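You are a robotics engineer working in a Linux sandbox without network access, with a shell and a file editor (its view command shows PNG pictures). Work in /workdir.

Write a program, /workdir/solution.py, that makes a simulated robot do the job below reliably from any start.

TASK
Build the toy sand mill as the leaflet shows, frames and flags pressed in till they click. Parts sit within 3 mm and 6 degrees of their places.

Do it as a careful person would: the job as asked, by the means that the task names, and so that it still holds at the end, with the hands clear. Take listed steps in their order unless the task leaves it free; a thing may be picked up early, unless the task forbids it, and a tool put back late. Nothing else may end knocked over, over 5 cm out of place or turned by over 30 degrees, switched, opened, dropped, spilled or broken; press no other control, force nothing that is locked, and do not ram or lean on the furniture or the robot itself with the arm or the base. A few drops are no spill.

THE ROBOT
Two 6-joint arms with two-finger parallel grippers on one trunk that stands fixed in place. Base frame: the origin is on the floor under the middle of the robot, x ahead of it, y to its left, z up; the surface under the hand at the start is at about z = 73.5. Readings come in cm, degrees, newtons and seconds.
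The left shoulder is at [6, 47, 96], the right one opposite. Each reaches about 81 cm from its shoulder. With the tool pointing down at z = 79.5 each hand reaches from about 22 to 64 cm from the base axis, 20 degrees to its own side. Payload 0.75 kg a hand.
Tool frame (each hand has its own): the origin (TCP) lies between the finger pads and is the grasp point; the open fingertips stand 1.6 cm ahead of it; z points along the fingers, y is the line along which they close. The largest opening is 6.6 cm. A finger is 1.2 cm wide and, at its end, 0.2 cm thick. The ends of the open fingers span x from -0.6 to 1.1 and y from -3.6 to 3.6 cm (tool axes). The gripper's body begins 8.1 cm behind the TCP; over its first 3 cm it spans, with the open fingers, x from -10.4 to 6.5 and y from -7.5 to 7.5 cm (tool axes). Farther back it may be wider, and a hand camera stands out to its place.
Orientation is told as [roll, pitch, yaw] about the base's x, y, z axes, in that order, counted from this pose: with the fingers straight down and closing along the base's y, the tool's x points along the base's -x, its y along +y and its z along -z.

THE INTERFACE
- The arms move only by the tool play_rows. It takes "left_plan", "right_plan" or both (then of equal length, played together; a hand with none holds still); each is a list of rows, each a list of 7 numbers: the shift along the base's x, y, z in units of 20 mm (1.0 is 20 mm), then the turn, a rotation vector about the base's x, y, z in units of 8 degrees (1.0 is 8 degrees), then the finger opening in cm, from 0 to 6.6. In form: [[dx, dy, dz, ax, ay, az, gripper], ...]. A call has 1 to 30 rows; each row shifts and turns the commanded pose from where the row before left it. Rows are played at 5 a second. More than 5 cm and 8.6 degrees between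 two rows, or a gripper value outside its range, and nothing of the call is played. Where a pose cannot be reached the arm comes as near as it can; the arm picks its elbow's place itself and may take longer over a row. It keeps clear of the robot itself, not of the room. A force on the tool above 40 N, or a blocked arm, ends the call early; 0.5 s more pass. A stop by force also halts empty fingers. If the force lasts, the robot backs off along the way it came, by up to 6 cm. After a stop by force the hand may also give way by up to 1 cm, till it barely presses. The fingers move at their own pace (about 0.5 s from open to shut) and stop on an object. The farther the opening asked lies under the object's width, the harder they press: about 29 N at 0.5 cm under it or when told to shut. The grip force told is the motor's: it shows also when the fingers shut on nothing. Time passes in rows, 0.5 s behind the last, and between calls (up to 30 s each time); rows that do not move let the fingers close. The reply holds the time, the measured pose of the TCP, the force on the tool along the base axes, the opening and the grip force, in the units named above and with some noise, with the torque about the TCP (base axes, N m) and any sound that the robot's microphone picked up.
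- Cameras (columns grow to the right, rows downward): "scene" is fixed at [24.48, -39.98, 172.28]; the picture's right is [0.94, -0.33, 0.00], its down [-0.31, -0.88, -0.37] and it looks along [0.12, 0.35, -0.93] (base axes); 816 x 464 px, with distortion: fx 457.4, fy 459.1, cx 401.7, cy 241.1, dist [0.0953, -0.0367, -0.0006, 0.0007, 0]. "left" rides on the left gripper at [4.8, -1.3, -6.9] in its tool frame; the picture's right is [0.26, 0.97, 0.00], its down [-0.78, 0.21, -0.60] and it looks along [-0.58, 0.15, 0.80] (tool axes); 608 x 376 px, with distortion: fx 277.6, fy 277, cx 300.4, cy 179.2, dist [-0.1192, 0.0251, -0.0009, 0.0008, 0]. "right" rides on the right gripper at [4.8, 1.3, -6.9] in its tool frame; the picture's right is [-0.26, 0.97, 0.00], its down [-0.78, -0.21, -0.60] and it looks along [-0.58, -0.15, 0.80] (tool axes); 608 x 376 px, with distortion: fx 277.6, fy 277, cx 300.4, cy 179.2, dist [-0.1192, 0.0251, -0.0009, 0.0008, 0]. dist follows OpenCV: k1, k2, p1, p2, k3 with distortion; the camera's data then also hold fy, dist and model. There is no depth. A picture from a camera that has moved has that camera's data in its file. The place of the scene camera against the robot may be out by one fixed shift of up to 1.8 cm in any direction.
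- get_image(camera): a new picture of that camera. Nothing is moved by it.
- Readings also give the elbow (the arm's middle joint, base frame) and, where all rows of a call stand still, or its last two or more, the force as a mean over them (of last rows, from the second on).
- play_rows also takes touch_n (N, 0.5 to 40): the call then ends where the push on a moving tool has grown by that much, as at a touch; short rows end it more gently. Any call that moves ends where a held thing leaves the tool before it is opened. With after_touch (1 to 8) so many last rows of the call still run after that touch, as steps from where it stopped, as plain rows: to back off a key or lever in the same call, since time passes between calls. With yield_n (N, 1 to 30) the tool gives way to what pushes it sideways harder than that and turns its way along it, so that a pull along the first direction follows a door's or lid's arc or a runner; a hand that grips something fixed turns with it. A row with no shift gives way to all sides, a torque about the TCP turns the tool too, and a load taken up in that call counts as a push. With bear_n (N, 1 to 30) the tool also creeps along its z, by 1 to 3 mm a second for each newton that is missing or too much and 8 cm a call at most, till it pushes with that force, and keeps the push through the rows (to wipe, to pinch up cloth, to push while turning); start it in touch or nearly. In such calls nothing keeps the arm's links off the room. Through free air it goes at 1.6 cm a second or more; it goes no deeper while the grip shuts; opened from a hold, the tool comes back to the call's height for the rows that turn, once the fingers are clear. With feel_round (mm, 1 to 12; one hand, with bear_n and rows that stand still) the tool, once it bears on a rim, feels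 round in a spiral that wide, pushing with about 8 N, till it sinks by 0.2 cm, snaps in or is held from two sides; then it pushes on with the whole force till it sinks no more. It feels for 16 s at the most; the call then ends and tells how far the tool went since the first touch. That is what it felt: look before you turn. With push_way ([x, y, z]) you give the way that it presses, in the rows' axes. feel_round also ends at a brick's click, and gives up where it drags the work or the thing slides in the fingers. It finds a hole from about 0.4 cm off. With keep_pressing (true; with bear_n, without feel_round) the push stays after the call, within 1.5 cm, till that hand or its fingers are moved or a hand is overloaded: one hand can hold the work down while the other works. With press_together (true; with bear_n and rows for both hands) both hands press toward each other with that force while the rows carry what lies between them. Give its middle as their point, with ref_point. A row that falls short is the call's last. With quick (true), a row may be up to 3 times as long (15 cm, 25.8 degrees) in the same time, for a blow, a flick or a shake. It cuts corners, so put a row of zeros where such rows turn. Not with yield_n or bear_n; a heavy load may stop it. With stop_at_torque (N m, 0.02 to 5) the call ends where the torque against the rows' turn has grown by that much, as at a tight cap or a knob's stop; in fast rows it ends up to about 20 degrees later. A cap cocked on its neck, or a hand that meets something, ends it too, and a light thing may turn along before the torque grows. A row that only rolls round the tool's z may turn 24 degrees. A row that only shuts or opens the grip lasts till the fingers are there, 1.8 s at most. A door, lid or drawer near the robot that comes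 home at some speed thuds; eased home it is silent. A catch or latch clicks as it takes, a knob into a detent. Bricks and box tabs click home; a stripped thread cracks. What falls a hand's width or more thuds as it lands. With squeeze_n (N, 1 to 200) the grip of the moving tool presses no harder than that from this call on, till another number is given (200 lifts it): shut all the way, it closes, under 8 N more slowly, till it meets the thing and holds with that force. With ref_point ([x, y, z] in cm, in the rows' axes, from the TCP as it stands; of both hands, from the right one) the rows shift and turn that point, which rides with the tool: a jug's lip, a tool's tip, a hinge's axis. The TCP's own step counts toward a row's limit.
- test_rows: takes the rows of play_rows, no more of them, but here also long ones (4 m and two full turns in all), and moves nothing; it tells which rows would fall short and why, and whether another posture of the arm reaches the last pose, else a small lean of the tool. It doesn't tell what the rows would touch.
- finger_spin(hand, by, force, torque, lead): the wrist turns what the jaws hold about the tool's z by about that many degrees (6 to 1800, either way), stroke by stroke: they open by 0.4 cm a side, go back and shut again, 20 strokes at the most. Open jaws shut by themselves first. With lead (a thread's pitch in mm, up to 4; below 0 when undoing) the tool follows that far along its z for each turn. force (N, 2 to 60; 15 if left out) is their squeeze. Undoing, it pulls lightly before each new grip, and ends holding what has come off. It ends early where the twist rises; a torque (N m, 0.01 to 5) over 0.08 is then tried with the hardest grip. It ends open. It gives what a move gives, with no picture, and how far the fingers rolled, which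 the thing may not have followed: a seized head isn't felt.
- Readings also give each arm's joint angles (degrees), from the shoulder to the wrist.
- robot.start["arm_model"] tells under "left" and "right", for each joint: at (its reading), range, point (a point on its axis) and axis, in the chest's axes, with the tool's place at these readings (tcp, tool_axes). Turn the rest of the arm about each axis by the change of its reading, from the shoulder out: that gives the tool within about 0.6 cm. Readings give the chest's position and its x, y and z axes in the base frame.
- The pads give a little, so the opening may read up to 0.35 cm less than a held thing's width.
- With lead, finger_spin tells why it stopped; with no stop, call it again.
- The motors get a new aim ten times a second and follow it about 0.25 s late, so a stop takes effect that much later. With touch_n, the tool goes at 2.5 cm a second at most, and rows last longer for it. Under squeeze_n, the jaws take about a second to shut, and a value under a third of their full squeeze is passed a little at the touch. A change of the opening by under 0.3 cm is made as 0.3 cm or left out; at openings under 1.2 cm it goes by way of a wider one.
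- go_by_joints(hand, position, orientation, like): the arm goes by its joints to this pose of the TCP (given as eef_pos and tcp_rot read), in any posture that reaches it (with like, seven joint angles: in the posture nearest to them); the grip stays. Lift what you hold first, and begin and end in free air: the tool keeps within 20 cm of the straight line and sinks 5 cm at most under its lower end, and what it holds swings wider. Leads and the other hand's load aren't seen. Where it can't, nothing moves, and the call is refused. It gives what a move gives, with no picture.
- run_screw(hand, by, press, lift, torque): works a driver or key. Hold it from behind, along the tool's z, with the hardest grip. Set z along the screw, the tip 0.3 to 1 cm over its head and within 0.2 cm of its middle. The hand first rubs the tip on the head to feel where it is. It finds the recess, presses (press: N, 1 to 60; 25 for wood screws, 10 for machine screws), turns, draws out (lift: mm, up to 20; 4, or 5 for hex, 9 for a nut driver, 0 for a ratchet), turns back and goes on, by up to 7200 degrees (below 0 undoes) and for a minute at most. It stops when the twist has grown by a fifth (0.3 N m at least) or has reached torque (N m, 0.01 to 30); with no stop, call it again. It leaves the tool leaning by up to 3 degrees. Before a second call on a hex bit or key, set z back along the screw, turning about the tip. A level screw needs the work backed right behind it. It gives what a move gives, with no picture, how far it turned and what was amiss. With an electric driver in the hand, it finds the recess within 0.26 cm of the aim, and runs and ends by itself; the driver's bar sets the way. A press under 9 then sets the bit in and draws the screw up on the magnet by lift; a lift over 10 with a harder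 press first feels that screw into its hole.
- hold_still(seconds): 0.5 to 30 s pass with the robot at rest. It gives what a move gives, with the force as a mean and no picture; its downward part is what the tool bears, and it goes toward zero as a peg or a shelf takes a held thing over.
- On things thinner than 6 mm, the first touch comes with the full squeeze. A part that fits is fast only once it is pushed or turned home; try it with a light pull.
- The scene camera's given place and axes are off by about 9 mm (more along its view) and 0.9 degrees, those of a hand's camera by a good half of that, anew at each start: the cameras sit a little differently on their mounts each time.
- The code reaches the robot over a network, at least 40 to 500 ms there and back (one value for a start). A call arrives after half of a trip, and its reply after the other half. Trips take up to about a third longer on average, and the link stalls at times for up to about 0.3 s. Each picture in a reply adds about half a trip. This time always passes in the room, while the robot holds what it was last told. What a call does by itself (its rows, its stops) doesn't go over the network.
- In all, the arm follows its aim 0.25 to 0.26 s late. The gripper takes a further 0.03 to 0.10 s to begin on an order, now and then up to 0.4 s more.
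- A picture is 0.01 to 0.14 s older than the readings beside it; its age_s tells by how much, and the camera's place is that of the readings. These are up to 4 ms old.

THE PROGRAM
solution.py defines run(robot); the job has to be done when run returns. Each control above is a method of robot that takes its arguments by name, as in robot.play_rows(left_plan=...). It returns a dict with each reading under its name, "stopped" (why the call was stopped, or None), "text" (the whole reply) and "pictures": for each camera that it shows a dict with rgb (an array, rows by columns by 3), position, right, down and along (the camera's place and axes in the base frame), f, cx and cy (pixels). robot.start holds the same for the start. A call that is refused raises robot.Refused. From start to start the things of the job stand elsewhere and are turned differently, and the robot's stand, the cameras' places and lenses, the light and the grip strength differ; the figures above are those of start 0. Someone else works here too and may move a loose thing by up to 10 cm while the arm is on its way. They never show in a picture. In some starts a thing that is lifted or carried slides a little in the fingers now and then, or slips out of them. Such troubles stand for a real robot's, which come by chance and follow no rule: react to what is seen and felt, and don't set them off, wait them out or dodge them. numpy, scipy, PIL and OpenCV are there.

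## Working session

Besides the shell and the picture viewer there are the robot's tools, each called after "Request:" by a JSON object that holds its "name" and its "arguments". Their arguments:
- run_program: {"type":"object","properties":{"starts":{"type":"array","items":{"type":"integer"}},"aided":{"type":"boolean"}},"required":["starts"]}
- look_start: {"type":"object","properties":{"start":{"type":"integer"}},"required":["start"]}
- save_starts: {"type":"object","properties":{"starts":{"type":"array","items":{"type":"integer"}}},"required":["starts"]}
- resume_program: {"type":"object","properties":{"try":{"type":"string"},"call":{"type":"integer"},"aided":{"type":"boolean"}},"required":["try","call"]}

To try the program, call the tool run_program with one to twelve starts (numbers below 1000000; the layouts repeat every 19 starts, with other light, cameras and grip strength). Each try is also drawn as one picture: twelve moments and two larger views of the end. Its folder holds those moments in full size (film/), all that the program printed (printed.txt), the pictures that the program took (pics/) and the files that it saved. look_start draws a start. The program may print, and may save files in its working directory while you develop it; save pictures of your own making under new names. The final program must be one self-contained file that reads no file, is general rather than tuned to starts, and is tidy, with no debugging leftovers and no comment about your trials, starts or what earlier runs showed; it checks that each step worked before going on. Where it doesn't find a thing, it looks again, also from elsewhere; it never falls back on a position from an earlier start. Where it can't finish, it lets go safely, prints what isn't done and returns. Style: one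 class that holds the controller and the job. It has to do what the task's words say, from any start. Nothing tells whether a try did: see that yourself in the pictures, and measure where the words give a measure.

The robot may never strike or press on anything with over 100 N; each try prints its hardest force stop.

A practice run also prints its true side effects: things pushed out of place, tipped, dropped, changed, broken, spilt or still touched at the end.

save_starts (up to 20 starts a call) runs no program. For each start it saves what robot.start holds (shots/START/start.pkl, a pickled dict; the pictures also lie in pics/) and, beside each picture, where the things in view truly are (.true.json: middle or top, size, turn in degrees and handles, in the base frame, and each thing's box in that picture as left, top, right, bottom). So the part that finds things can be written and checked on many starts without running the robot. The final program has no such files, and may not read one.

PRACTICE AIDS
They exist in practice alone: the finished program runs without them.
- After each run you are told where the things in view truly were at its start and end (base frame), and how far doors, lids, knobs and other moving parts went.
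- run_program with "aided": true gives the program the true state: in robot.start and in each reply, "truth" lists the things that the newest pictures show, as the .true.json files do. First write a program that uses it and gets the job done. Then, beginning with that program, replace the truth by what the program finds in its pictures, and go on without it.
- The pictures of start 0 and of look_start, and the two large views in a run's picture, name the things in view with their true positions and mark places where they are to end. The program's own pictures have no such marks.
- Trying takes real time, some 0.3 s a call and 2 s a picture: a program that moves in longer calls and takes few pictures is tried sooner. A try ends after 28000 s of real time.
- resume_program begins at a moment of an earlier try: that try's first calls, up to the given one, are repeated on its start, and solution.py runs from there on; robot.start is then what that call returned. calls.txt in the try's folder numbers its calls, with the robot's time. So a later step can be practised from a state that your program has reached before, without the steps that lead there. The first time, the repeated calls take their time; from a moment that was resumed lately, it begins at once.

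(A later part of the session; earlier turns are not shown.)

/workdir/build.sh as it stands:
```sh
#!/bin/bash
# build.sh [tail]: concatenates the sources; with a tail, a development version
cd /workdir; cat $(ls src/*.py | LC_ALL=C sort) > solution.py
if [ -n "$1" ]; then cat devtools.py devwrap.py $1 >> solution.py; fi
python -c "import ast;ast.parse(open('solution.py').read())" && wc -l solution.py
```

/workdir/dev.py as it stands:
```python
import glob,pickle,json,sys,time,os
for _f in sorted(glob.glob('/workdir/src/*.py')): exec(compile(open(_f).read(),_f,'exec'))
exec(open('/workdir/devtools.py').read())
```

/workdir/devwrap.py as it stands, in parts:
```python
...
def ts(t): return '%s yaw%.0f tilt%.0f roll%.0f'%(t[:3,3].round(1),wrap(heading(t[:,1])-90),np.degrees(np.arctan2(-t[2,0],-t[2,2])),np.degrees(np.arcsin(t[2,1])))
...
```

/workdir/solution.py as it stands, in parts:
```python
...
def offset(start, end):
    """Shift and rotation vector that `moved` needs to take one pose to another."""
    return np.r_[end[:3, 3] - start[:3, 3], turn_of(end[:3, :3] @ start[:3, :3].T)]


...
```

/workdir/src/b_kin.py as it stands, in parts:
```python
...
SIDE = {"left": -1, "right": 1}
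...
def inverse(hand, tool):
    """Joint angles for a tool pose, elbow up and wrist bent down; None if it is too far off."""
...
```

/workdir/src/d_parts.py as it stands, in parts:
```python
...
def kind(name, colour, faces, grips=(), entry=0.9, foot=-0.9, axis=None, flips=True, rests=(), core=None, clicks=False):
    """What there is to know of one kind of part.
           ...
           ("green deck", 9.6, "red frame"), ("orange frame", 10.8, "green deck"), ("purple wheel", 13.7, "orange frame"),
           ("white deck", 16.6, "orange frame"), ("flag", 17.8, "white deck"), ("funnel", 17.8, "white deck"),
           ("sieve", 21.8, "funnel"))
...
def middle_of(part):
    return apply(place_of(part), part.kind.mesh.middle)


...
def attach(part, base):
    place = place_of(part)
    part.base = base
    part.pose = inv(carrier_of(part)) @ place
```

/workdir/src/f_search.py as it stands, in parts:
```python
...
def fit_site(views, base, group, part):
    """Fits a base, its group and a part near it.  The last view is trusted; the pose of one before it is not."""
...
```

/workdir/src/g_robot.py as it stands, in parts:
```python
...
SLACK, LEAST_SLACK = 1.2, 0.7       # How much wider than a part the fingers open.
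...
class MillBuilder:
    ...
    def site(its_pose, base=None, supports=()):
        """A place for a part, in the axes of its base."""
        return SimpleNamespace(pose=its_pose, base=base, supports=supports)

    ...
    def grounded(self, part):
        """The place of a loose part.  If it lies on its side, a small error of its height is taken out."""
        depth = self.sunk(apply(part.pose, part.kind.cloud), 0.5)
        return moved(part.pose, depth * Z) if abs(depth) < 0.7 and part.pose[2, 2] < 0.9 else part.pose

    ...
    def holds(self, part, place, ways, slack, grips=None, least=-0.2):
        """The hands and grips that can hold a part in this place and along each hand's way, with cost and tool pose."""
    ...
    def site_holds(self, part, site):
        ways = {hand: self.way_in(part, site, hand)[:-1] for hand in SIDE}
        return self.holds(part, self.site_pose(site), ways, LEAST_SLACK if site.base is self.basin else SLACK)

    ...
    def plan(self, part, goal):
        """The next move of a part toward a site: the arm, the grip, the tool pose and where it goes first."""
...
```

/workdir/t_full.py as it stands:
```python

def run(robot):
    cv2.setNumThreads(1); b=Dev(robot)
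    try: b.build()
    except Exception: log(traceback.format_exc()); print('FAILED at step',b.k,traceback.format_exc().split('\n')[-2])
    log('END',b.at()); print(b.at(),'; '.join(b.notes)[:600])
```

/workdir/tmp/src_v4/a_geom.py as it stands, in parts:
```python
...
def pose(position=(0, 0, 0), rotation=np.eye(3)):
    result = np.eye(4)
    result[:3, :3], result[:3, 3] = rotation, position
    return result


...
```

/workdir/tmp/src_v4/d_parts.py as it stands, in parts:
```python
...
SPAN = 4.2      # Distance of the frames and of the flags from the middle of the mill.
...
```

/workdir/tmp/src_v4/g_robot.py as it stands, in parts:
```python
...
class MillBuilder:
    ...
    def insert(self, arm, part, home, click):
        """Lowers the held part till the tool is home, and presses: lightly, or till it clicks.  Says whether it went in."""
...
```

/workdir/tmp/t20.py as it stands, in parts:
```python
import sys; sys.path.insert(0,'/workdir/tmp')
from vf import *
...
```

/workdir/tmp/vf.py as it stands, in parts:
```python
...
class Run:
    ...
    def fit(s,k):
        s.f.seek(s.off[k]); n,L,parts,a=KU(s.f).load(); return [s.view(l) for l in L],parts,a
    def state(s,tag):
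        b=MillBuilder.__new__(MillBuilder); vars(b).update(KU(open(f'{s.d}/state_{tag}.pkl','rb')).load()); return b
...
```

```bash
cd /workdir && cat > tmp/t21.py <<'EOF'
import sys; sys.path.insert(0,'/workdir/tmp')
from vf import *
for a in sys.argv[1:]:
    run,tag=a.split(':'); r=Run(run); s=r.state('plan'+tag)
    for t in s.things: t.lost=False
    s.bad_poses=[]
    flags=[t for t in s.things if t.kind.name=='flag']; part=[t for t in flags if t.seat is None][0]
    goal=s.site(pose((SPAN if all(t.seat is None for t in flags) else -SPAN,0,17.8)),s.basin,[t for t in s.things if t.kind.name=='white deck'])
    print(a,middle_of(part),part.pose[:3,2].round(2),part.pose[:3,0].round(2))
    for n in range(4):
        attach(part,None); t0=time.time()
        try: arm,hold,tool,site=s.plan(part,goal)
        except RuntimeError as e: print('   ',e); break
        dt=time.time()-t0
        key=(arm.hand,[g is hold for g in part.kind.grips].index(True)); e=s.site_holds(part,site)[key]; a=s.holds(part,s.grounded(part),dict.fromkeys(SIDE, [2.5 * Z]),SLACK).get(key)
        print('   ',arm.hand[0],ts(tool),'c%.1f'%(a.cost if a else -1),inverse(arm.hand,tool).round(),'->',ts(e.tool),'c%.1f'%e.cost,'' if site is goal else 'VIA','%.1fs'%dt,'h%.1f'%(hold.tool@pose(1.35*Z))[2,3],flush=True)
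        part.base,part.pose=site.base,site.pose
        if site is goal: break
EOF
(python tmp/t21.py 018_start1:396 018_start1:454 018_start3:368 018_start3:469 018_start13:$(grep -m1 -E "^ plan.*flag" runs/018_start13/log.txt | sed 's/ plan \[\([0-9]*\).*/\1/') > tmp/o1.txt 2>&1 &  python tmp/t21.py 018_start8:381 018_start8:499 018_start17:372 018_start17:457 018_start14:$(grep -m1 -E "^ plan.*flag" runs/018_start14/log.txt | sed 's/ plan \[\([0-9]*\).*/\1/')  018_start14:456 > tmp/o2.txt 2>&1; wait); cat tmp/o1.txt tmp/o2.txt; cat src/b_kin.py
```

```text
018_start1:396 [ 48.44 -50.36  73.8 ] [ 0.66 -0.75 -0.06] [-0.75 -0.66 -0.05]
    r [ 48.6 -48.6  75.4] yaw132 tilt33 roll12 c10.5 [  -8.   55.   68.   13.   90. -140.] -> [42.8 -9.2 93.4] yaw-150 tilt-60 roll-0 c7.1  13.1s h1.3
018_start1:454 [ 66.39 -31.67  73.88] [-0.15  0.99 -0.03] [ 0.98  0.14 -0.13]
    r [ 65.1 -33.2  75.3] yaw-81 tilt32 roll22 c15.4 [ 24.  62.  55. -44.  59. 134.] -> [36.8 -2.8 93.4] yaw-164 tilt-60 roll-0 c6.2  14.0s h1.3
018_start3:368 [ 53.28 -30.12  74.6 ] [ 0.95  0.3  -0.04] [-0.3   0.95  0.1 ]
    r [ 52.6 -31.5  76.2] yaw17 tilt-18 roll6 c2.5 [16. 55. 60.  5. 82. -4.] -> [ 50.5 -49.5  75.3] yaw-135 tilt-17 roll-0 c3.9 VIA 19.3s h1.9
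    r [ 50.4 -49.6  75.2] yaw45 tilt47 roll0 c3.5 [ -21.   38.  116.   87.   42. -143.] -> [ 53.1 -17.7  77.9] yaw135 tilt-45 roll0 c1.9 VIA 14.6s h1.4
    r [ 53.6 -19.5  78.7] yaw-105 tilt-35 roll0 c1.6 [20. 42. 88. 48. 39. 90.] -> [37.2 -1.7 94.6] yaw165 tilt-35 roll0 c2.2  1.5s h2.0
018_start3:469 [ 54.58 -13.86  74.57] [-0.03  1.   -0.05] [-0.99 -0.04 -0.11]
    r [ 55.4 -13.6  76.1] yaw-88 tilt-12 roll6 c2.9 [ 32.  56.  58.   9.  55. 114.] -> [ 40.5 -50.3  75.2] yaw90 tilt-13 roll0 c2.4 VIA 27.2s h3.9
    r [ 40.5 -49.4  74.8] yaw-90 tilt-47 roll-0 c2.4 [-26.  41. 111.  47.  64.  28.] -> [ 53.9 -19.2  78.4] yaw90 tilt45 roll0 c2.9 VIA 14.4s h1.8
    r [ 52.9 -18.5  79.9] yaw180 tilt-35 roll-0 c2.1 [  39.   38.   94.  -48.   29. -102.] -> [32.9  3.  95.6] yaw-44 tilt-35 roll-0 c2.5  1.8s h3.2
018_start13:380 [ 42.67 -27.82  74.82] [ 0.64  0.76 -0.1 ] [ 0.77 -0.64  0.01]
    r [ 41.2 -27.5  76.2] yaw52 tilt-36 roll-16 c3.6 [ 39.  50.  79. -20.  86.   0.] -> [36.9 -3.  93.7] yaw28 tilt60 roll0 c6.9  1.3s h1.9
018_start8:381 [ 40.19 -41.91  73.92] [-0.98  0.19 -0.04] [-0.18 -0.96 -0.2 ]
    r [ 39.1 -40.9  74.8] yaw170 tilt-47 roll-11 c6.4 [  19.   33.  151. -162.   52.   17.] -> [36.2 -1.4 96.1] yaw46 tilt45 roll0 c4.2  1.1s h3.6
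018_start8:499 [ 61.45 -18.89  74.01] [ 0.95 -0.29 -0.07] [ 0.26  0.91 -0.31]
    r [ 59.  -19.1  76.2] yaw163 tilt-11 roll3 c3.4 [  31.   63.   44.  -11.   69. -129.] -> [ 42.6 -45.4  75.3] yaw44 tilt-13 roll-15 c2.9 VIA 17.7s h1.3
    r [ 41.6 -46.9  74.8] yaw-135 tilt-47 roll-0 c3.1 [-22.  33. 136. 102.  44.  15.] -> [42.1 -7.3 94.2] yaw45 tilt46 roll0 c5.2  1.2s h1.8
018_start17:372 [ 55.48 -35.1   74.54] [0.84 0.53 0.1 ] [ 0.54 -0.8  -0.26]
    r [ 53.7 -35.1  75.7] yaw-148 tilt24 roll-0 c5.4 [ 16.  61.  51.  -6.  91. 165.] -> [ 53.9 -27.8  77.6] yaw-105 tilt-60 roll0 c7.6 VIA 14.1s h1.3
    r [ 53.4 -26.   78.7] yaw150 tilt-35 roll0 c1.5 [ 35.  40.  92. -49.  43. -79.] -> [33.1  3.1 94.6] yaw-74 tilt-35 roll-0 c2.5  1.6s h2.0
018_start17:457 [ 62.24 -22.28  73.84] [ 0.58 -0.81 -0.04] [-0.81 -0.58 -0.09]
    r [ 61.5 -20.4  75.4] yaw125 tilt2 roll-20 c3.9 [  24.   56.   61.    9.   44. -107.] -> [ 51.9 -42.9  75.4] yaw-46 tilt2 roll-15 c4.9 VIA 26.0s h1.3
    r [ 50.9 -42.4  75.2] yaw-45 tilt47 roll0 c3.3 [ 23.  39. 113. -83.  43. 141.] -> [ 54.4 -19.5  78. ] yaw-90 tilt-45 roll0 c2.0 VIA 14.1s h1.4
    r [ 53.4 -18.1  78.8] yaw165 tilt-35 roll-0 c1.6 [ 41.  43.  86. -48.  40. -89.] -> [39.3 -2.3 94.4] yaw-59 tilt-35 roll0 c2.3  1.8s h2.0
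018_start14:388 [ 41.14 -33.44  74.95] [-1.   -0.06 -0.06] [ 0.07 -0.99 -0.11]
    r [ 41.6 -32.5  75.7] yaw-176 tilt-49 roll-6 c4.9 [  30.   31.  142. -158.   43.    5.] -> [31.6 -1.3 94.3] yaw46 tilt45 roll0 c6.1  1.1s h1.8
018_start14:456 [ 64.19 -22.03  74.13] [ 1.    0.04 -0.05] [ 0.03 -0.99 -0.1 ]
    r [ 61.5 -21.2  75.2] yaw-178 tilt-27 roll-6 c3.7 [  27.   52.   72.  -13.   30. -144.] -> [ 41.2 -53.4  75.1] yaw90 tilt-28 roll0 c2.5 VIA 31.2s h1.3
    r [ 41.2 -55.4  74.8] yaw-90 tilt-47 roll-0 c2.4 [-33.  44. 101.  41.  70.  30.] -> [ 51.8 -31.   78.4] yaw-34 tilt45 roll0 c3.2 VIA 16.8s h1.8
    r [ 52.8 -30.4  78.7] yaw71 tilt-35 roll0 c1.3 [ 29.  61.  48. -23.  97. -40.] -> [38.9 -7.1 94.6] yaw-29 tilt-35 roll0 c2.0  1.8s h2.0
# -------------------------------------------------------------------------------------- arms

SIDE = {"left": -1, "right": 1}
OTHER = {"left": "right", "right": "left"}
SHOULDER = {hand: np.array([6.0, -47.0 * side, 96.0]) for hand, side in SIDE.items()}
UPPER_ARM, FOREARM, HAND = np.array([5.955, 0.0, 30.0]), 30.0, 19.975
# The joint angles that are planned with, and those that may be asked for at all.
JOINT_LOW, JOINT_HIGH = np.array([[-168.0, -55, 24, -168, 9, -168], [168, 68, 165, 168, 121, 168]])
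JOINT_RANGE = np.array([[-174.0, -100, 15, -174, -100, -174], [174, 69.6, 175, 174, 125, 174]])
DOWN = np.diag([-1.0, 1.0, -1.0])
BULK = (0, 0, -HAND), (0, -6.3, -9.3), (0, 6.3, -9.3), (5.4, 0, -7.7), (-9.2, 0, -11.8)     # A hand's outmost points.


def chain(hand, q):
    """Tool pose at these joint angles, with a point on each joint's axis and the axes."""
    point, rotation = SHOULDER[hand], np.eye(3)
    points, axes = [], []
    roll = SIDE[hand] * Z
    links = (0 * Z, UPPER_ARM, FOREARM * Z, 0 * Z, 0 * Z, HAND * Z)
    for value, axis, link in zip(q, (roll, Y, Y, roll, Y, roll), links):
        points.append(point)
        axes.append(rotation @ axis)
        rotation = rotation @ turn(axis * value)
        point = point + rotation @ link
    return pose(point, rotation), np.array(points), np.array(axes)


def forward(hand, q):
    return chain(hand, q)[0]


def jacobian(hand, q, point):
    """Shift of a point that rides with the tool, and the tool's turn, per degree of each joint."""
    _, points, axes = chain(hand, q)
    return np.vstack([np.radians(np.cross(axes, point - points)).T, axes.T])


def inverse(hand, tool):
    """Joint angles for a tool pose, elbow up and wrist bent down; None if it is too far off."""
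    wrist = tool[:3, 3] - HAND * tool[:3, 2] - SHOULDER[hand]
    span, upper = norm(wrist), norm(UPPER_ARM)
    if not 10 < span < upper + FOREARM:
        return None
    crank = angle(UPPER_ARM, Z)
    lift = np.degrees(np.arccos((upper ** 2 + span ** 2 - FOREARM ** 2) / (2 * upper * span)))
    bend = np.degrees(np.arccos((span ** 2 - upper ** 2 - FOREARM ** 2) / (2 * upper * FOREARM)))
    waist, shoulder, elbow = heading(wrist), angle(wrist, Z) - lift - crank, bend + crank
    rest = (turn(Z * waist) @ turn(Y * (shoulder + elbow))).T @ tool[:3, :3]
    side = SIDE[hand]
    return np.array([side * waist, shoulder, elbow, side * heading(rest[:, 2]), angle(rest[:, 2], Z),
                     side * heading([-rest[2, 0], rest[2, 1]])])


def attitude(yaw, tilt=0.0):
    """The tool pointing down, then leaning so that its fingers point to the heading `yaw`."""
    return turn(Z * yaw) @ turn(-Y * tilt) @ DOWN


def off_the_body(tool):
    """How much farther from the robot's own body a hand is than it has to be."""
    return norm(apply(tool, BULK)[:, :2], axis=1).min() - 20


def posture(hand, tool):
    """Joint angles for a tool pose if the arm can take it with some room to spare, else None."""
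    q = inverse(hand, tool)
    return q if q is not None and (JOINT_LOW < q).all() and (q < JOINT_HIGH).all() and off_the_body(tool) > 0 else None


def strain(q):
    """How awkward a posture is: a stretched elbow, a straight wrist, much roll, a joint near its end."""
    if q is None:
        return np.inf
    near_the_end = max(5 - min((q - JOINT_LOW).min(), (JOINT_HIGH - q).min()), 0)
    return ((max(50 - q[2], 0) / 15) ** 2 + (max(35 - q[4], 0) / 14) ** 2
            + (q[3] / 110) ** 2 + (q[5] / 140) ** 4 + 0.6 * near_the_end)


def raised(hand, tool, height):
    """The tool pose swung up about the shoulder by about that height, which keeps it in reach."""
    wrist = tool[:3, 3] - HAND * tool[:3, 2] - SHOULDER[hand]
    return moved(tool, turn(unit(np.cross(wrist, Z)) * np.degrees(height / norm(wrist))) @ wrist - wrist)


def lag(q, way):
    """How far the soft joints stay from their command, by weight and by friction, after a move of this way."""
    upper, lower = np.sin(np.radians([q[1] + angle(UPPER_ARM, Z), q[1] + q[2]]))
    sag = np.array([0, upper + 0.5 * lower, 0.5 * lower, 0, 0, 0])
    friction = np.array([0.15, 0.1 + 0.48 * (upper + lower), 0.45, 0.3, 0.2, 0.2])
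    return sag - friction * np.tanh(way / 0.15)


def joint_path(hand, stops, step):
    """Joint angles through these stops, so close that the tool goes about `step` from one to the next."""
    path = []
    for a, b in zip(stops, stops[1:]):
        poses = [forward(hand, q) for q in np.linspace(a, b, 5)]
        shift, rotation = sum(norm(offset(*pair).reshape(2, 3), axis=1) for pair in zip(poses, poses[1:]))
        path += list(np.linspace(a, b, int(max(shift / step, rotation / 7.5)) + 2)[1:])
    return path
```

```bash
cd /workdir && cat > tmp/t22.py <<'EOF'
import sys; sys.path.insert(0,'/workdir/tmp')
from vf import *
r=Run('018_start14')
for k in (10,11,30,31,75,76,77,95,96):
    V,P,A=r.fit(k)
    if len(P)<2: continue
    base=P[0]; t0=time.time(); b0=base.pose; p0=P[-1].pose
    for e in (*V,*P): e.stiffness=None
    fit_site(V,base,P[:-1],P[-1]); print(k,P[-1].kind.name,offset(b0,base.pose),offset(p0,P[-1].pose),base.score,P[-1].score,'%.1f'%(time.time()-t0))
EOF
python tmp/t22.py; cat > tmp/names.py <<'EOF'
import ast,builtins,sys,symtable
src=open(sys.argv[1] if len(sys.argv)>1 else '/workdir/solution.py').read()
top=symtable.symtable(src,'s','exec'); G={s.get_name() for s in top.get_symbols() if s.is_assigned() or s.is_imported() or s.is_namespace()}
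used=set()
def walk(t):
    for s in t.get_symbols():
        if s.is_referenced() and (s.is_global() or t is top):
            used.add(s.get_name())
            if s.get_name() not in G and not hasattr(builtins,s.get_name()): print('undefined',s.get_name(),t.get_name())
        if t.get_type()=='function' and s.is_local() and s.is_assigned() and not s.is_referenced() and s.get_name()!='_' and not any(s.get_name() in [x.get_name() for x in c.get_symbols()] for c in t.get_children()): print('unused local',s.get_name(),t.get_name())
    for c in t.get_children(): walk(c)
walk(top); print('unused globals',G-used)
T=ast.parse(src); A={n.attr for n in ast.walk(T) if isinstance(n,ast.Attribute)}
for c in [n for n in T.body if isinstance(n,ast.ClassDef)]:
    M={f.name for f in c.body if isinstance(f,ast.FunctionDef)}; print(c.name,'unused methods',M-A)
    S={n.attr for n in ast.walk(c) if isinstance(n,ast.Attribute) and isinstance(n.value,ast.Name) and n.value.id=='self'}
    print('attrs',S-M)
EOF
./build.sh && python tmp/names.py && ./build.sh t_full.py
```

```text
10 cup [ 0.03 -0.06  0.06 -0.09  0.13  0.28] [ 0.14 -0.04 -0.26 -0.41 -0.56 -0.08] 0.9727272727272728 0.7037037037037037 0.3
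30 yellow wheel [ 0.03  0.04  0.01 -0.07 -0.11 -0.  ] [ 0.02 -0.01 -0.03  0.18  2.14  0.22] 0.9611650485436893 0.5232558139534884 0.5
31 yellow wheel [ 0.06  0.08 -0.03 -0.36 -0.16  0.58] [ 0.04  0.06 -0.16  2.14  0.25 -0.34] 0.9569377990430622 0.6910994764397905 0.4
75 flag [ 0.16  0.02 -0.17  0.02 -0.75 -0.21] [ 0.11  0.01  0.24 -4.05 -2.95 -4.4 ] 0.9583333333333334 0.8950276243093923 0.8
76 flag [-0.01 -0.02  0.03 -0.02 -0.03  0.01] [-0.01  0.01 -0.04 -0.21  0.03 -0.24] 0.9387755102040817 0.8971428571428571 0.8
77 flag [ 0.03  0.    0.03  0.07 -0.11 -0.11] [-0.03  0.03  0.01  0.16  0.15 -5.87] 0.94 0.9748743718592965 0.7
95 funnel [-0.04 -0.02 -0.02  0.02  0.04 -0.24] [ 0.    0.   -0.   -0.24  0.02 -0.37] 0.9512195121951219 0.9166666666666666 0.9
96 funnel [-0.11  0.02  0.02  0.22  0.46 -0.31] [-0.09  0.09 -0.03 -0.77  0.48  0.33] 0.9411764705882353 0.9150326797385621 0.9
1854 solution.py
unused local side finger_mesh
unused local middle hand_balls
unused local y frame_faces
unused local side finger_pixels
unused local pads fit_held
unused local side survey_poses
unused local point find
unused local tree route
unused local width route
unused local its_balls route
unused local points route
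unused local top route
unused local tree stopovers
unused local yaws stopovers
unused local spot stopovers
unused local shift spot
unused local nearest set_basin
unused globals {'run'}
MillBuilder unused methods {'__init__'}
attrs {'clicks', 'things', 'reply', 'mishaps', 'arms', 'bad_poses', 'basin', 'robot', 'boards'}
2005 solution.py
```

Request:
{"name": "run_program", "arguments": {"starts": [20,22,27,21,25,7,11,12], "aided": true}}

```text
start 20: the program ran to its end; ended at 1433 s after 879 calls; force stops 0; side effects: mill sieve on the floor; picture: runs/019_start20/film.png
truly, at the start (base frame, cm): blue mill basin middle [49.7, -7.0, 74.3], turned -28.0 degrees; pink catch cup middle [45.9, 7.3, 75.3], turned 28.0 degrees; large yellow wheel middle [40.3, -26.7, 78.1], turned -93.0 degrees; green mill deck middle [38.9, 18.4, 75.0], turned 139.0 degrees; small purple wheel middle [49.8, -27.2, 77.4], turned -93.0 degrees; white mill deck middle [50.5, 26.0, 75.0], turned -99.0 degrees; red mill funnel middle [40.6, -38.5, 77.2], turned -93.0 degrees; yellow mill sieve middle [59.1, -43.2, 75.7], turned 49.0 degrees; tall red frame middle [58.0, 27.2, 79.6], turned -90.0 degrees; tall red frame middle [58.0, 15.6, 79.6], turned -90.0 degrees; short orange frame middle [58.0, 21.4, 78.5], turned -90.0 degrees; short orange frame middle [58.0, 9.8, 78.5], turned -90.0 degrees; green flag middle [64.2, -31.4, 74.8], turned -176.0 degrees; green flag middle [48.1, -50.0, 73.9], turned -139.0 degrees; wheel board middle [49.5, -32.0, 76.0], turned -93.0 degrees
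truly, at the end (base frame, cm): blue mill basin middle [37.2, -4.9, 74.3], turned -45.0 degrees; pink catch cup middle [37.3, -5.0, 74.8], turned -9.0 degrees; large yellow wheel middle [37.4, -4.8, 79.4], turned -44.0 degrees; green mill deck middle [37.5, -4.6, 83.8], turned 135.0 degrees; small purple wheel middle [37.7, -4.4, 87.3], turned -45.0 degrees; white mill deck middle [37.9, -4.3, 90.8], turned -45.0 degrees; red mill funnel middle [37.5, -4.7, 93.3], turned -172.0 degrees; tall red frame middle [40.3, -7.7, 79.2], turned -45.0 degrees; tall red frame middle [34.3, -1.8, 79.2], turned -45.0 degrees; short orange frame middle [34.7, -1.5, 87.3], turned -44.0 degrees; short orange frame middle [40.6, -7.4, 87.3], turned -44.0 degrees; green flag middle [64.2, -31.4, 74.7], turned -176.0 degrees; green flag middle [40.1, -7.5, 94.8], turned -153.0 degrees; wheel board middle [49.4, -32.0, 76.0], turned -93.0 degrees; frame board middle [49.0, 18.5, 74.5], turned -90.0 degrees
Stopped: the sieve did not get to its place.  Not in place: sieve.
[879 t1433 cpu226] 9:miss; 10:the flag cannot be taken to its place from where it seems to lie; 10:the flag cannot be taken to its place from where it seems to lie; 10:the flag cannot be taken to its place from where it seems to lie; 10:the flag cannot be taken to its place from where it seems to lie; 10:the flag cannot be taken to its place from where it seems to lie; 10:the flag cannot be taken to its place from where it seems to lie; 10:the flag cannot be taken to its place from where it seems to lie; 10:the flag cannot be taken to its place from where it seems to lie; 10:the flag cannot be taken to its place

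start 22: the program ran to its end; ended at 1155 s after 638 calls; force stops 3, the hardest at 40 N; side effects: none; picture: runs/019_start22/film.png
truly, at the start (base frame, cm): blue mill basin middle [47.7, 3.9, 74.3], turned 29.0 degrees; pink catch cup middle [31.2, 21.0, 75.3], turned -144.0 degrees; large yellow wheel middle [34.6, -17.7, 78.1], turned -90.0 degrees; green mill deck middle [33.4, 32.3, 75.0], turned -48.0 degrees; small purple wheel middle [44.1, -17.7, 77.4], turned -90.0 degrees; white mill deck middle [43.0, 33.0, 75.0], turned -90.0 degrees; red mill funnel middle [47.6, -38.1, 76.0], turned 115.0 degrees; yellow mill sieve middle [38.3, -34.6, 75.6], turned 122.0 degrees; tall red frame middle [53.0, 37.2, 79.6], turned -90.0 degrees; tall red frame middle [53.0, 25.6, 79.6], turned -90.0 degrees; short orange frame middle [53.0, 31.4, 78.5], turned -90.0 degrees; short orange frame middle [53.0, 19.8, 78.5], turned -90.0 degrees; green flag middle [54.8, -13.4, 74.7], turned -178.0 degrees; green flag middle [53.2, -29.9, 74.8], turned 108.0 degrees; wheel board middle [44.0, -22.5, 76.0], turned -90.0 degrees; frame board middle [44.0, 28.5, 74.5], turned -90.0 degrees
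truly, at the end (base frame, cm): blue mill basin middle [35.0, 0.9, 74.3], turned -46.0 degrees; pink catch cup middle [35.0, 0.8, 74.8], turned -126.0 degrees; large yellow wheel middle [35.1, 1.0, 79.3], turned -46.0 degrees; green mill deck middle [35.0, 0.9, 83.7], turned -46.0 degrees; small purple wheel middle [35.0, 0.9, 87.2], turned -46.0 degrees; white mill deck middle [35.0, 0.8, 90.7], turned -46.0 degrees; red mill funnel middle [35.1, 0.9, 92.8], turned -109.0 degrees; yellow mill sieve middle [35.1, 0.9, 96.0], turned -46.0 degrees; tall red frame middle [38.0, -2.1, 79.1], turned -46.0 degrees; tall red frame middle [32.1, 3.9, 79.1], turned -46.0 degrees; short orange frame middle [37.9, -2.2, 87.2], turned -46.0 degrees; short orange frame middle [32.1, 3.9, 87.2], turned -46.0 degrees; green flag middle [32.8, 3.1, 94.7], turned -46.0 degrees; green flag middle [42.9, -49.7, 73.9], turned 4.0 degrees; frame board middle [44.0, 28.5, 74.5], turned -90.0 degrees; wheel board middle [44.0, -22.5, 76.0], turned -90.0 degrees
[638 t1155 cpu394] 9:the right arm stopped short: stopped in row 8 (right hand): the arm was blocked; the commanded pose is now the measured one; 9:the right arm stopped short: stopped in row 8 (right hand): the force on the tool passed its limit at 40 N (the readings are from after the stop); the commanded pose is now the measured one; 9:the right arm stopped short: stopped in row 8 (right hand): the force on the tool passed its limit at 40 N (the readings are from after the stop); the commanded pose is now the measured one; 9:the flag cannot be taken to its place from where it seems to lie; 9:the right arm sto

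start 27: the program ran to its end; ended at 1247 s after 787 calls; force stops 1, the hardest at 40 N; side effects: none; picture: runs/019_start27/film.png
truly, at the start (base frame, cm): blue mill basin middle [52.0, -0.1, 74.3], turned 91.0 degrees; pink catch cup middle [39.0, 14.7, 75.3], turned 6.0 degrees; large yellow wheel middle [39.6, -22.7, 78.1], turned -90.0 degrees; green mill deck middle [37.9, 39.2, 74.7], turned -95.0 degrees; small purple wheel middle [49.1, -22.7, 77.4], turned -90.0 degrees; white mill deck middle [45.6, 27.5, 75.0], turned -169.0 degrees; red mill funnel middle [40.5, -34.5, 77.2], turned -90.0 degrees; yellow mill sieve middle [54.8, -43.5, 74.8], turned 1.0 degrees; tall red frame middle [57.9, 33.0, 79.6], turned -92.0 degrees; tall red frame middle [57.5, 21.5, 79.6], turned -92.0 degrees; short orange frame middle [57.7, 27.3, 78.5], turned -92.0 degrees; short orange frame middle [57.3, 15.7, 78.5], turned -92.0 degrees; green flag middle [61.9, -18.8, 74.4], turned 75.0 degrees; green flag middle [41.0, -41.7, 73.9], turned -101.0 degrees; frame board middle [48.6, 24.7, 74.5], turned -92.0 degrees; wheel board middle [49.0, -27.5, 76.0], turned -90.0 degrees
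truly, at the end (base frame, cm): blue mill basin middle [36.3, -3.8, 74.3], turned -45.0 degrees; pink catch cup middle [36.3, -3.8, 74.8], turned -16.0 degrees; large yellow wheel middle [36.3, -3.7, 79.3], turned -45.0 degrees; green mill deck middle [36.3, -3.7, 83.7], turned 135.0 degrees; small purple wheel middle [36.3, -3.7, 87.2], turned -45.0 degrees; white mill deck middle [36.4, -3.6, 90.7], turned 135.0 degrees; red mill funnel middle [36.4, -3.6, 92.8], turned -11.0 degrees; yellow mill sieve middle [36.3, -3.6, 96.0], turned -178.0 degrees; tall red frame middle [39.3, -6.7, 79.1], turned -45.0 degrees; tall red frame middle [33.3, -0.8, 79.1], turned -45.0 degrees; short orange frame middle [39.3, -6.6, 87.2], turned -44.0 degrees; short orange frame middle [33.3, -0.8, 87.2], turned -44.0 degrees; green flag middle [40.0, -7.3, 94.7], turned -44.0 degrees; green flag middle [34.1, -1.4, 94.7], turned -43.0 degrees; wheel board middle [49.0, -27.5, 76.0], turned -90.0 degrees; frame board middle [48.6, 24.7, 74.5], turned -92.0 degrees
[787 t1247 cpu311] 9:miss; 10:miss; 10:miss; 10:miss; 10:miss; 10:miss; 10:miss; 10:the flag does not go in; 10:the flag sits in the fingers so that it cannot be put in; 10:the right arm stopped short: stopped in row 2 (right hand): the force on the tool passed its limit at 40 N (the readings are from after the stop); the commanded pose is now the measured one; 10:miss

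start 21: the program ran to its end; ended at 2045 s after 1218 calls; force stops 0; side effects: mill deck high on the floor; mill flag0 on the floor; mill flag1 on the floor; mill funnel is still touched; picture: runs/019_start21/film.png
truly, at the start (base frame, cm): blue mill basin middle [44.5, -6.4, 74.3], turned 162.0 degrees; pink catch cup middle [33.0, 9.0, 75.3], turned 155.0 degrees; large yellow wheel middle [33.0, -30.4, 78.1], turned -84.0 degrees; green mill deck middle [31.7, 23.7, 75.0], turned -93.0 degrees; small purple wheel middle [42.5, -29.4, 77.4], turned -84.0 degrees; white mill deck middle [40.7, 23.2, 75.0], turned -93.0 degrees; red mill funnel middle [53.6, -46.7, 76.0], turned -107.0 degrees; yellow mill sieve middle [40.9, -47.9, 75.3], turned -84.0 degrees; tall red frame middle [50.9, 26.8, 79.6], turned -93.0 degrees; tall red frame middle [50.2, 15.2, 79.6], turned -93.0 degrees; short orange frame middle [50.5, 21.0, 78.5], turned -93.0 degrees; short orange frame middle [49.9, 9.4, 78.5], turned -93.0 degrees; green flag middle [55.8, -22.4, 74.3], turned 36.0 degrees; green flag middle [49.8, -35.4, 74.8], turned -172.0 degrees; wheel board middle [42.9, -34.2, 76.0], turned -84.0 degrees; frame board middle [41.4, 18.6, 74.5], turned -93.0 degrees
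truly, at the end (base frame, cm): blue mill basin middle [36.0, -3.3, 74.3], turned -52.0 degrees; pink catch cup middle [36.1, -3.2, 74.8], turned -180.0 degrees; large yellow wheel middle [36.2, -3.0, 79.4], turned -52.0 degrees; green mill deck middle [36.4, -3.0, 83.8], turned -52.0 degrees; small purple wheel middle [36.6, -3.0, 87.3], turned -52.0 degrees; yellow mill sieve middle [33.2, -7.4, 76.0], turned 149.0 degrees; tall red frame middle [38.8, -6.5, 79.2], turned -52.0 degrees; tall red frame middle [33.6, 0.1, 79.2], turned -52.0 degrees; short orange frame middle [34.0, 0.4, 87.3], turned -52.0 degrees; short orange frame middle [39.2, -6.2, 87.3], turned -51.0 degrees; wheel board middle [43.5, -34.1, 76.0], turned -84.0 degrees; frame board middle [41.4, 18.7, 74.5], turned -93.0 degrees
Stopped: the sieve did not get to its place.  Not in place: sieve.
[1218 t2045 cpu547] 6:miss; 9:the right arm stopped short: out of reach; 9:the flag sits in the fingers so that it cannot be put in; 9:the flag is in the way of the fingers; 9:miss; 10:miss; 10:noclick; 10:the right arm stopped short: stopped in row 3 (right hand): the held thing left the tool; the commanded pose is now the measured one; 10:no flag was found; 10:the flag cannot be taken to its place from where it seems to lie; 10:no flag was found; 10:no flag was found; 10:the flag is not where it was; 10:no flag was found; 10:no flag was found; 10:GIVEN UP; 11:miss; 11:miss; 11:miss; 11:miss; 11:miss; 12:redo; 1

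start 25: the program ran to its end; ended at 1134 s after 616 calls; force stops 2, the hardest at 40 N; side effects: tee tub was pushed out of place; picture: runs/019_start25/film.png
truly, at the start (base frame, cm): blue mill basin middle [42.0, -1.7, 74.3], turned 64.0 degrees; pink catch cup middle [33.7, 14.3, 75.3], turned 150.0 degrees; large yellow wheel middle [29.6, -22.7, 78.1], turned -90.0 degrees; green mill deck middle [47.6, 40.5, 74.6], turned 88.0 degrees; small purple wheel middle [39.1, -22.7, 77.4], turned -90.0 degrees; white mill deck middle [35.9, 31.6, 75.0], turned -47.0 degrees; red mill funnel middle [31.8, -40.7, 76.0], turned 93.0 degrees; yellow mill sieve middle [42.3, -43.9, 74.8], turned -122.0 degrees; tall red frame middle [48.0, 32.2, 79.6], turned -90.0 degrees; tall red frame middle [48.0, 20.6, 79.6], turned -90.0 degrees; short orange frame middle [48.0, 26.4, 78.5], turned -90.0 degrees; short orange frame middle [48.0, 14.8, 78.5], turned -90.0 degrees; green flag middle [61.6, -30.8, 73.9], turned -88.0 degrees; green flag middle [42.9, -32.2, 74.8], turned -108.0 degrees; frame board middle [39.0, 23.5, 74.5], turned -90.0 degrees; wheel board middle [39.0, -27.5, 76.0], turned -90.0 degrees
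truly, at the end (base frame, cm): blue mill basin middle [35.2, -4.0, 74.3], turned 135.0 degrees; pink catch cup middle [35.2, -4.1, 74.8], turned 88.0 degrees; large yellow wheel middle [35.2, -3.9, 79.3], turned -45.0 degrees; green mill deck middle [35.3, -4.0, 83.7], turned -45.0 degrees; small purple wheel middle [35.2, -3.9, 87.2], turned -45.0 degrees; white mill deck middle [35.4, -3.9, 90.7], turned -45.0 degrees; red mill funnel middle [35.3, -3.9, 92.8], turned 36.0 degrees; yellow mill sieve middle [35.4, -3.9, 96.0], turned -35.0 degrees; tall red frame middle [38.2, -6.9, 79.1], turned -45.0 degrees; tall red frame middle [32.2, -1.0, 79.1], turned -45.0 degrees; short orange frame middle [32.3, -1.0, 87.2], turned -45.0 degrees; short orange frame middle [38.2, -6.9, 87.2], turned -45.0 degrees; green flag middle [38.9, -55.6, 73.9], turned 179.0 degrees; green flag middle [37.7, -6.2, 94.7], turned 131.0 degrees; wheel board middle [39.2, -27.3, 76.0], turned -90.0 degrees; frame board middle [38.9, 23.5, 74.5], turned -90.0 degrees
[616 t1134 cpu420] 9:the right arm stopped short: stopped in row 8 (right hand): the arm was blocked (forearm on something outside); the commanded pose is now the measured one; 9:the right arm stopped short: stopped in row 8 (right hand): the force on the tool passed its limit at 40 N (the readings are from after the stop); the commanded pose is now the measured one; 9:the right arm stopped short: stopped in row 8 (right hand): the arm was blocked; the commanded pose is now the measured one; 9:the right arm stopped short: stopped in row 8 (right hand): the force on the tool passed its limit at 40 N (the readings

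start 7: the program ran to its end; ended at 835 s after 565 calls; force stops 0; side effects: none; picture: runs/019_start7/film.png
truly, at the start (base frame, cm): blue mill basin middle [45.9, -11.5, 74.3], turned 34.0 degrees; pink catch cup middle [39.8, 12.3, 75.3], turned -69.0 degrees; large yellow wheel middle [29.6, -32.7, 78.1], turned -90.0 degrees; green mill deck middle [27.7, 23.7, 75.0], turned 98.0 degrees; small purple wheel middle [39.1, -32.7, 77.4], turned -90.0 degrees; white mill deck middle [41.1, 30.4, 74.1], turned -21.0 degrees; red mill funnel middle [30.3, -48.5, 76.9], turned -26.0 degrees; yellow mill sieve middle [46.3, -50.6, 75.4], turned -17.0 degrees; tall red frame middle [48.0, 22.2, 79.6], turned -90.0 degrees; tall red frame middle [48.0, 10.6, 79.6], turned -90.0 degrees; short orange frame middle [48.0, 16.4, 78.5], turned -90.0 degrees; short orange frame middle [48.0, 4.8, 78.5], turned -90.0 degrees; green flag middle [55.7, -38.8, 73.9], turned 5.0 degrees; green flag middle [42.7, -43.2, 74.8], turned 3.0 degrees; wheel board middle [39.0, -37.5, 76.0], turned -90.0 degrees; frame board middle [39.0, 13.5, 74.5], turned -90.0 degrees
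truly, at the end (base frame, cm): blue mill basin middle [35.3, -9.8, 74.3], turned 130.0 degrees; pink catch cup middle [35.2, -9.8, 74.8], turned -124.0 degrees; large yellow wheel middle [35.4, -9.9, 79.3], turned -51.0 degrees; green mill deck middle [35.3, -9.7, 83.7], turned -50.0 degrees; small purple wheel middle [35.2, -9.6, 87.2], turned -50.0 degrees; white mill deck middle [35.3, -9.8, 90.7], turned 130.0 degrees; red mill funnel middle [35.3, -9.9, 92.8], turned 150.0 degrees; yellow mill sieve middle [35.2, -9.9, 96.0], turned -178.0 degrees; tall red frame middle [32.7, -6.6, 79.1], turned -50.0 degrees; tall red frame middle [38.0, -13.0, 79.1], turned -50.0 degrees; short orange frame middle [38.0, -13.0, 87.2], turned -50.0 degrees; short orange frame middle [32.6, -6.5, 87.2], turned -51.0 degrees; green flag middle [37.4, -12.3, 94.7], turned 124.0 degrees; green flag middle [31.9, -5.9, 94.7], turned 134.0 degrees; wheel board middle [39.0, -37.5, 76.0], turned -90.0 degrees; frame board middle [38.9, 13.6, 74.5], turned -90.0 degrees
[565 t835 cpu161]

start 11: the program ran to its end; ended at 947 s after 651 calls; force stops 0; side effects: none; picture: runs/019_start11/film.png
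truly, at the start (base frame, cm): blue mill basin middle [54.2, 5.7, 74.3], turned -84.0 degrees; pink catch cup middle [45.5, 24.9, 75.3], turned 92.0 degrees; large yellow wheel middle [34.6, -17.7, 78.1], turned -90.0 degrees; green mill deck middle [33.5, 33.6, 75.0], turned -92.0 degrees; small purple wheel middle [44.1, -17.7, 77.4], turned -90.0 degrees; white mill deck middle [42.4, 40.8, 74.9], turned 110.0 degrees; red mill funnel middle [39.7, -31.4, 76.9], turned -95.0 degrees; yellow mill sieve middle [53.0, -38.5, 74.8], turned -74.0 degrees; tall red frame middle [52.7, 37.1, 79.6], turned -92.0 degrees; tall red frame middle [52.2, 25.5, 79.6], turned -92.0 degrees; short orange frame middle [52.5, 31.3, 78.5], turned -92.0 degrees; short orange frame middle [52.0, 19.7, 78.5], turned -92.0 degrees; green flag middle [57.6, -25.7, 74.8], turned -6.0 degrees; green flag middle [46.6, -30.6, 74.8], turned 5.0 degrees; frame board middle [43.4, 28.8, 74.5], turned -92.0 degrees; wheel board middle [44.0, -22.5, 76.0], turned -90.0 degrees
truly, at the end (base frame, cm): blue mill basin middle [35.5, 0.7, 74.3], turned -45.0 degrees; pink catch cup middle [35.5, 0.6, 74.8], turned 76.0 degrees; large yellow wheel middle [35.5, 0.7, 79.3], turned -45.0 degrees; green mill deck middle [35.5, 0.6, 83.7], turned -45.0 degrees; small purple wheel middle [35.5, 0.6, 87.2], turned -45.0 degrees; white mill deck middle [35.4, 0.6, 90.7], turned 136.0 degrees; red mill funnel middle [35.4, 0.6, 92.8], turned 33.0 degrees; yellow mill sieve middle [35.5, 0.6, 96.0], turned 87.0 degrees; tall red frame middle [38.5, -2.3, 79.1], turned -45.0 degrees; tall red frame middle [32.5, 3.6, 79.1], turned -45.0 degrees; short orange frame middle [38.5, -2.4, 87.2], turned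 -45.0 degrees; short orange frame middle [32.5, 3.5, 87.2], turned -44.0 degrees; green flag middle [32.9, 2.7, 94.7], turned -61.0 degrees; green flag middle [39.1, -3.1, 94.7], turned -45.0 degrees; frame board middle [43.4, 28.8, 74.5], turned -92.0 degrees; wheel board middle [44.1, -22.5, 76.0], turned -90.0 degrees
[651 t947 cpu195] 9:the flag sits in the fingers so that it cannot be put in; 9:miss; 9:miss; 9:miss

start 12: the program ran to its end; ended at 1379 s after 715 calls; force stops 0; side effects: tee tub was pushed out of place; picture: runs/019_start12/film.png
truly, at the start (base frame, cm): blue mill basin middle [49.5, 1.1, 74.3], turned 177.0 degrees; pink catch cup middle [35.7, 15.9, 75.3], turned -18.0 degrees; large yellow wheel middle [29.6, -22.7, 78.1], turned -90.0 degrees; green mill deck middle [27.2, 29.3, 75.0], turned -83.0 degrees; small purple wheel middle [39.1, -22.7, 77.4], turned -90.0 degrees; white mill deck middle [37.2, 28.2, 75.0], turned -89.0 degrees; red mill funnel middle [36.8, -43.3, 76.0], turned -91.0 degrees; yellow mill sieve middle [40.0, -34.5, 75.7], turned -90.0 degrees; tall red frame middle [47.1, 32.7, 79.6], turned -89.0 degrees; tall red frame middle [47.4, 21.1, 79.6], turned -89.0 degrees; short orange frame middle [47.2, 26.9, 78.5], turned -89.0 degrees; short orange frame middle [47.5, 15.3, 78.5], turned -89.0 degrees; green flag middle [55.4, -39.2, 73.9], turned 175.0 degrees; green flag middle [44.0, -38.3, 74.6], turned -11.0 degrees; wheel board middle [39.0, -27.5, 76.0], turned -90.0 degrees; frame board middle [38.3, 23.8, 74.5], turned -89.0 degrees
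truly, at the end (base frame, cm): blue mill basin middle [35.4, -4.1, 74.3], turned 134.0 degrees; pink catch cup middle [35.4, -4.3, 74.8], turned -64.0 degrees; large yellow wheel middle [35.4, -4.1, 79.3], turned -46.0 degrees; green mill deck middle [35.4, -4.2, 83.7], turned -46.0 degrees; small purple wheel middle [35.3, -4.2, 87.2], turned -46.0 degrees; white mill deck middle [35.3, -4.2, 90.7], turned -46.0 degrees; red mill funnel middle [35.3, -4.2, 92.8], turned -178.0 degrees; yellow mill sieve middle [35.3, -4.3, 96.0], turned -17.0 degrees; tall red frame middle [38.3, -7.2, 79.1], turned -46.0 degrees; tall red frame middle [32.5, -1.1, 79.1], turned -46.0 degrees; short orange frame middle [38.3, -7.2, 87.2], turned -46.0 degrees; short orange frame middle [32.5, -1.2, 87.2], turned -46.0 degrees; green flag middle [38.6, -47.1, 74.3], turned 91.0 degrees; green flag middle [37.6, -6.5, 94.7], turned 134.0 degrees; wheel board middle [38.8, -27.2, 76.0], turned -89.0 degrees; frame board middle [38.3, 23.8, 74.5], turned -89.0 degrees
[715 t1379 cpu525] 1:the red frame was not caught by the fingers; 9:the flag is in the way of the fingers; 9:the flag is in the way of the fingers; 9:the flag is in the way of the fingers; 9:the right arm stopped short: stopped in row 23 (right hand): the arm was blocked; the commanded pose is now the measured one; 9:the right arm stopped short: stopped in row 23 (right hand): the arm was blocked; the commanded pose is now the measured one; 9:the right arm stopped short: stopped in row 23 (right hand): the arm was blocked; the commanded pose is now the measured one; 9:miss; 9:the flag is no longer where it was;
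```

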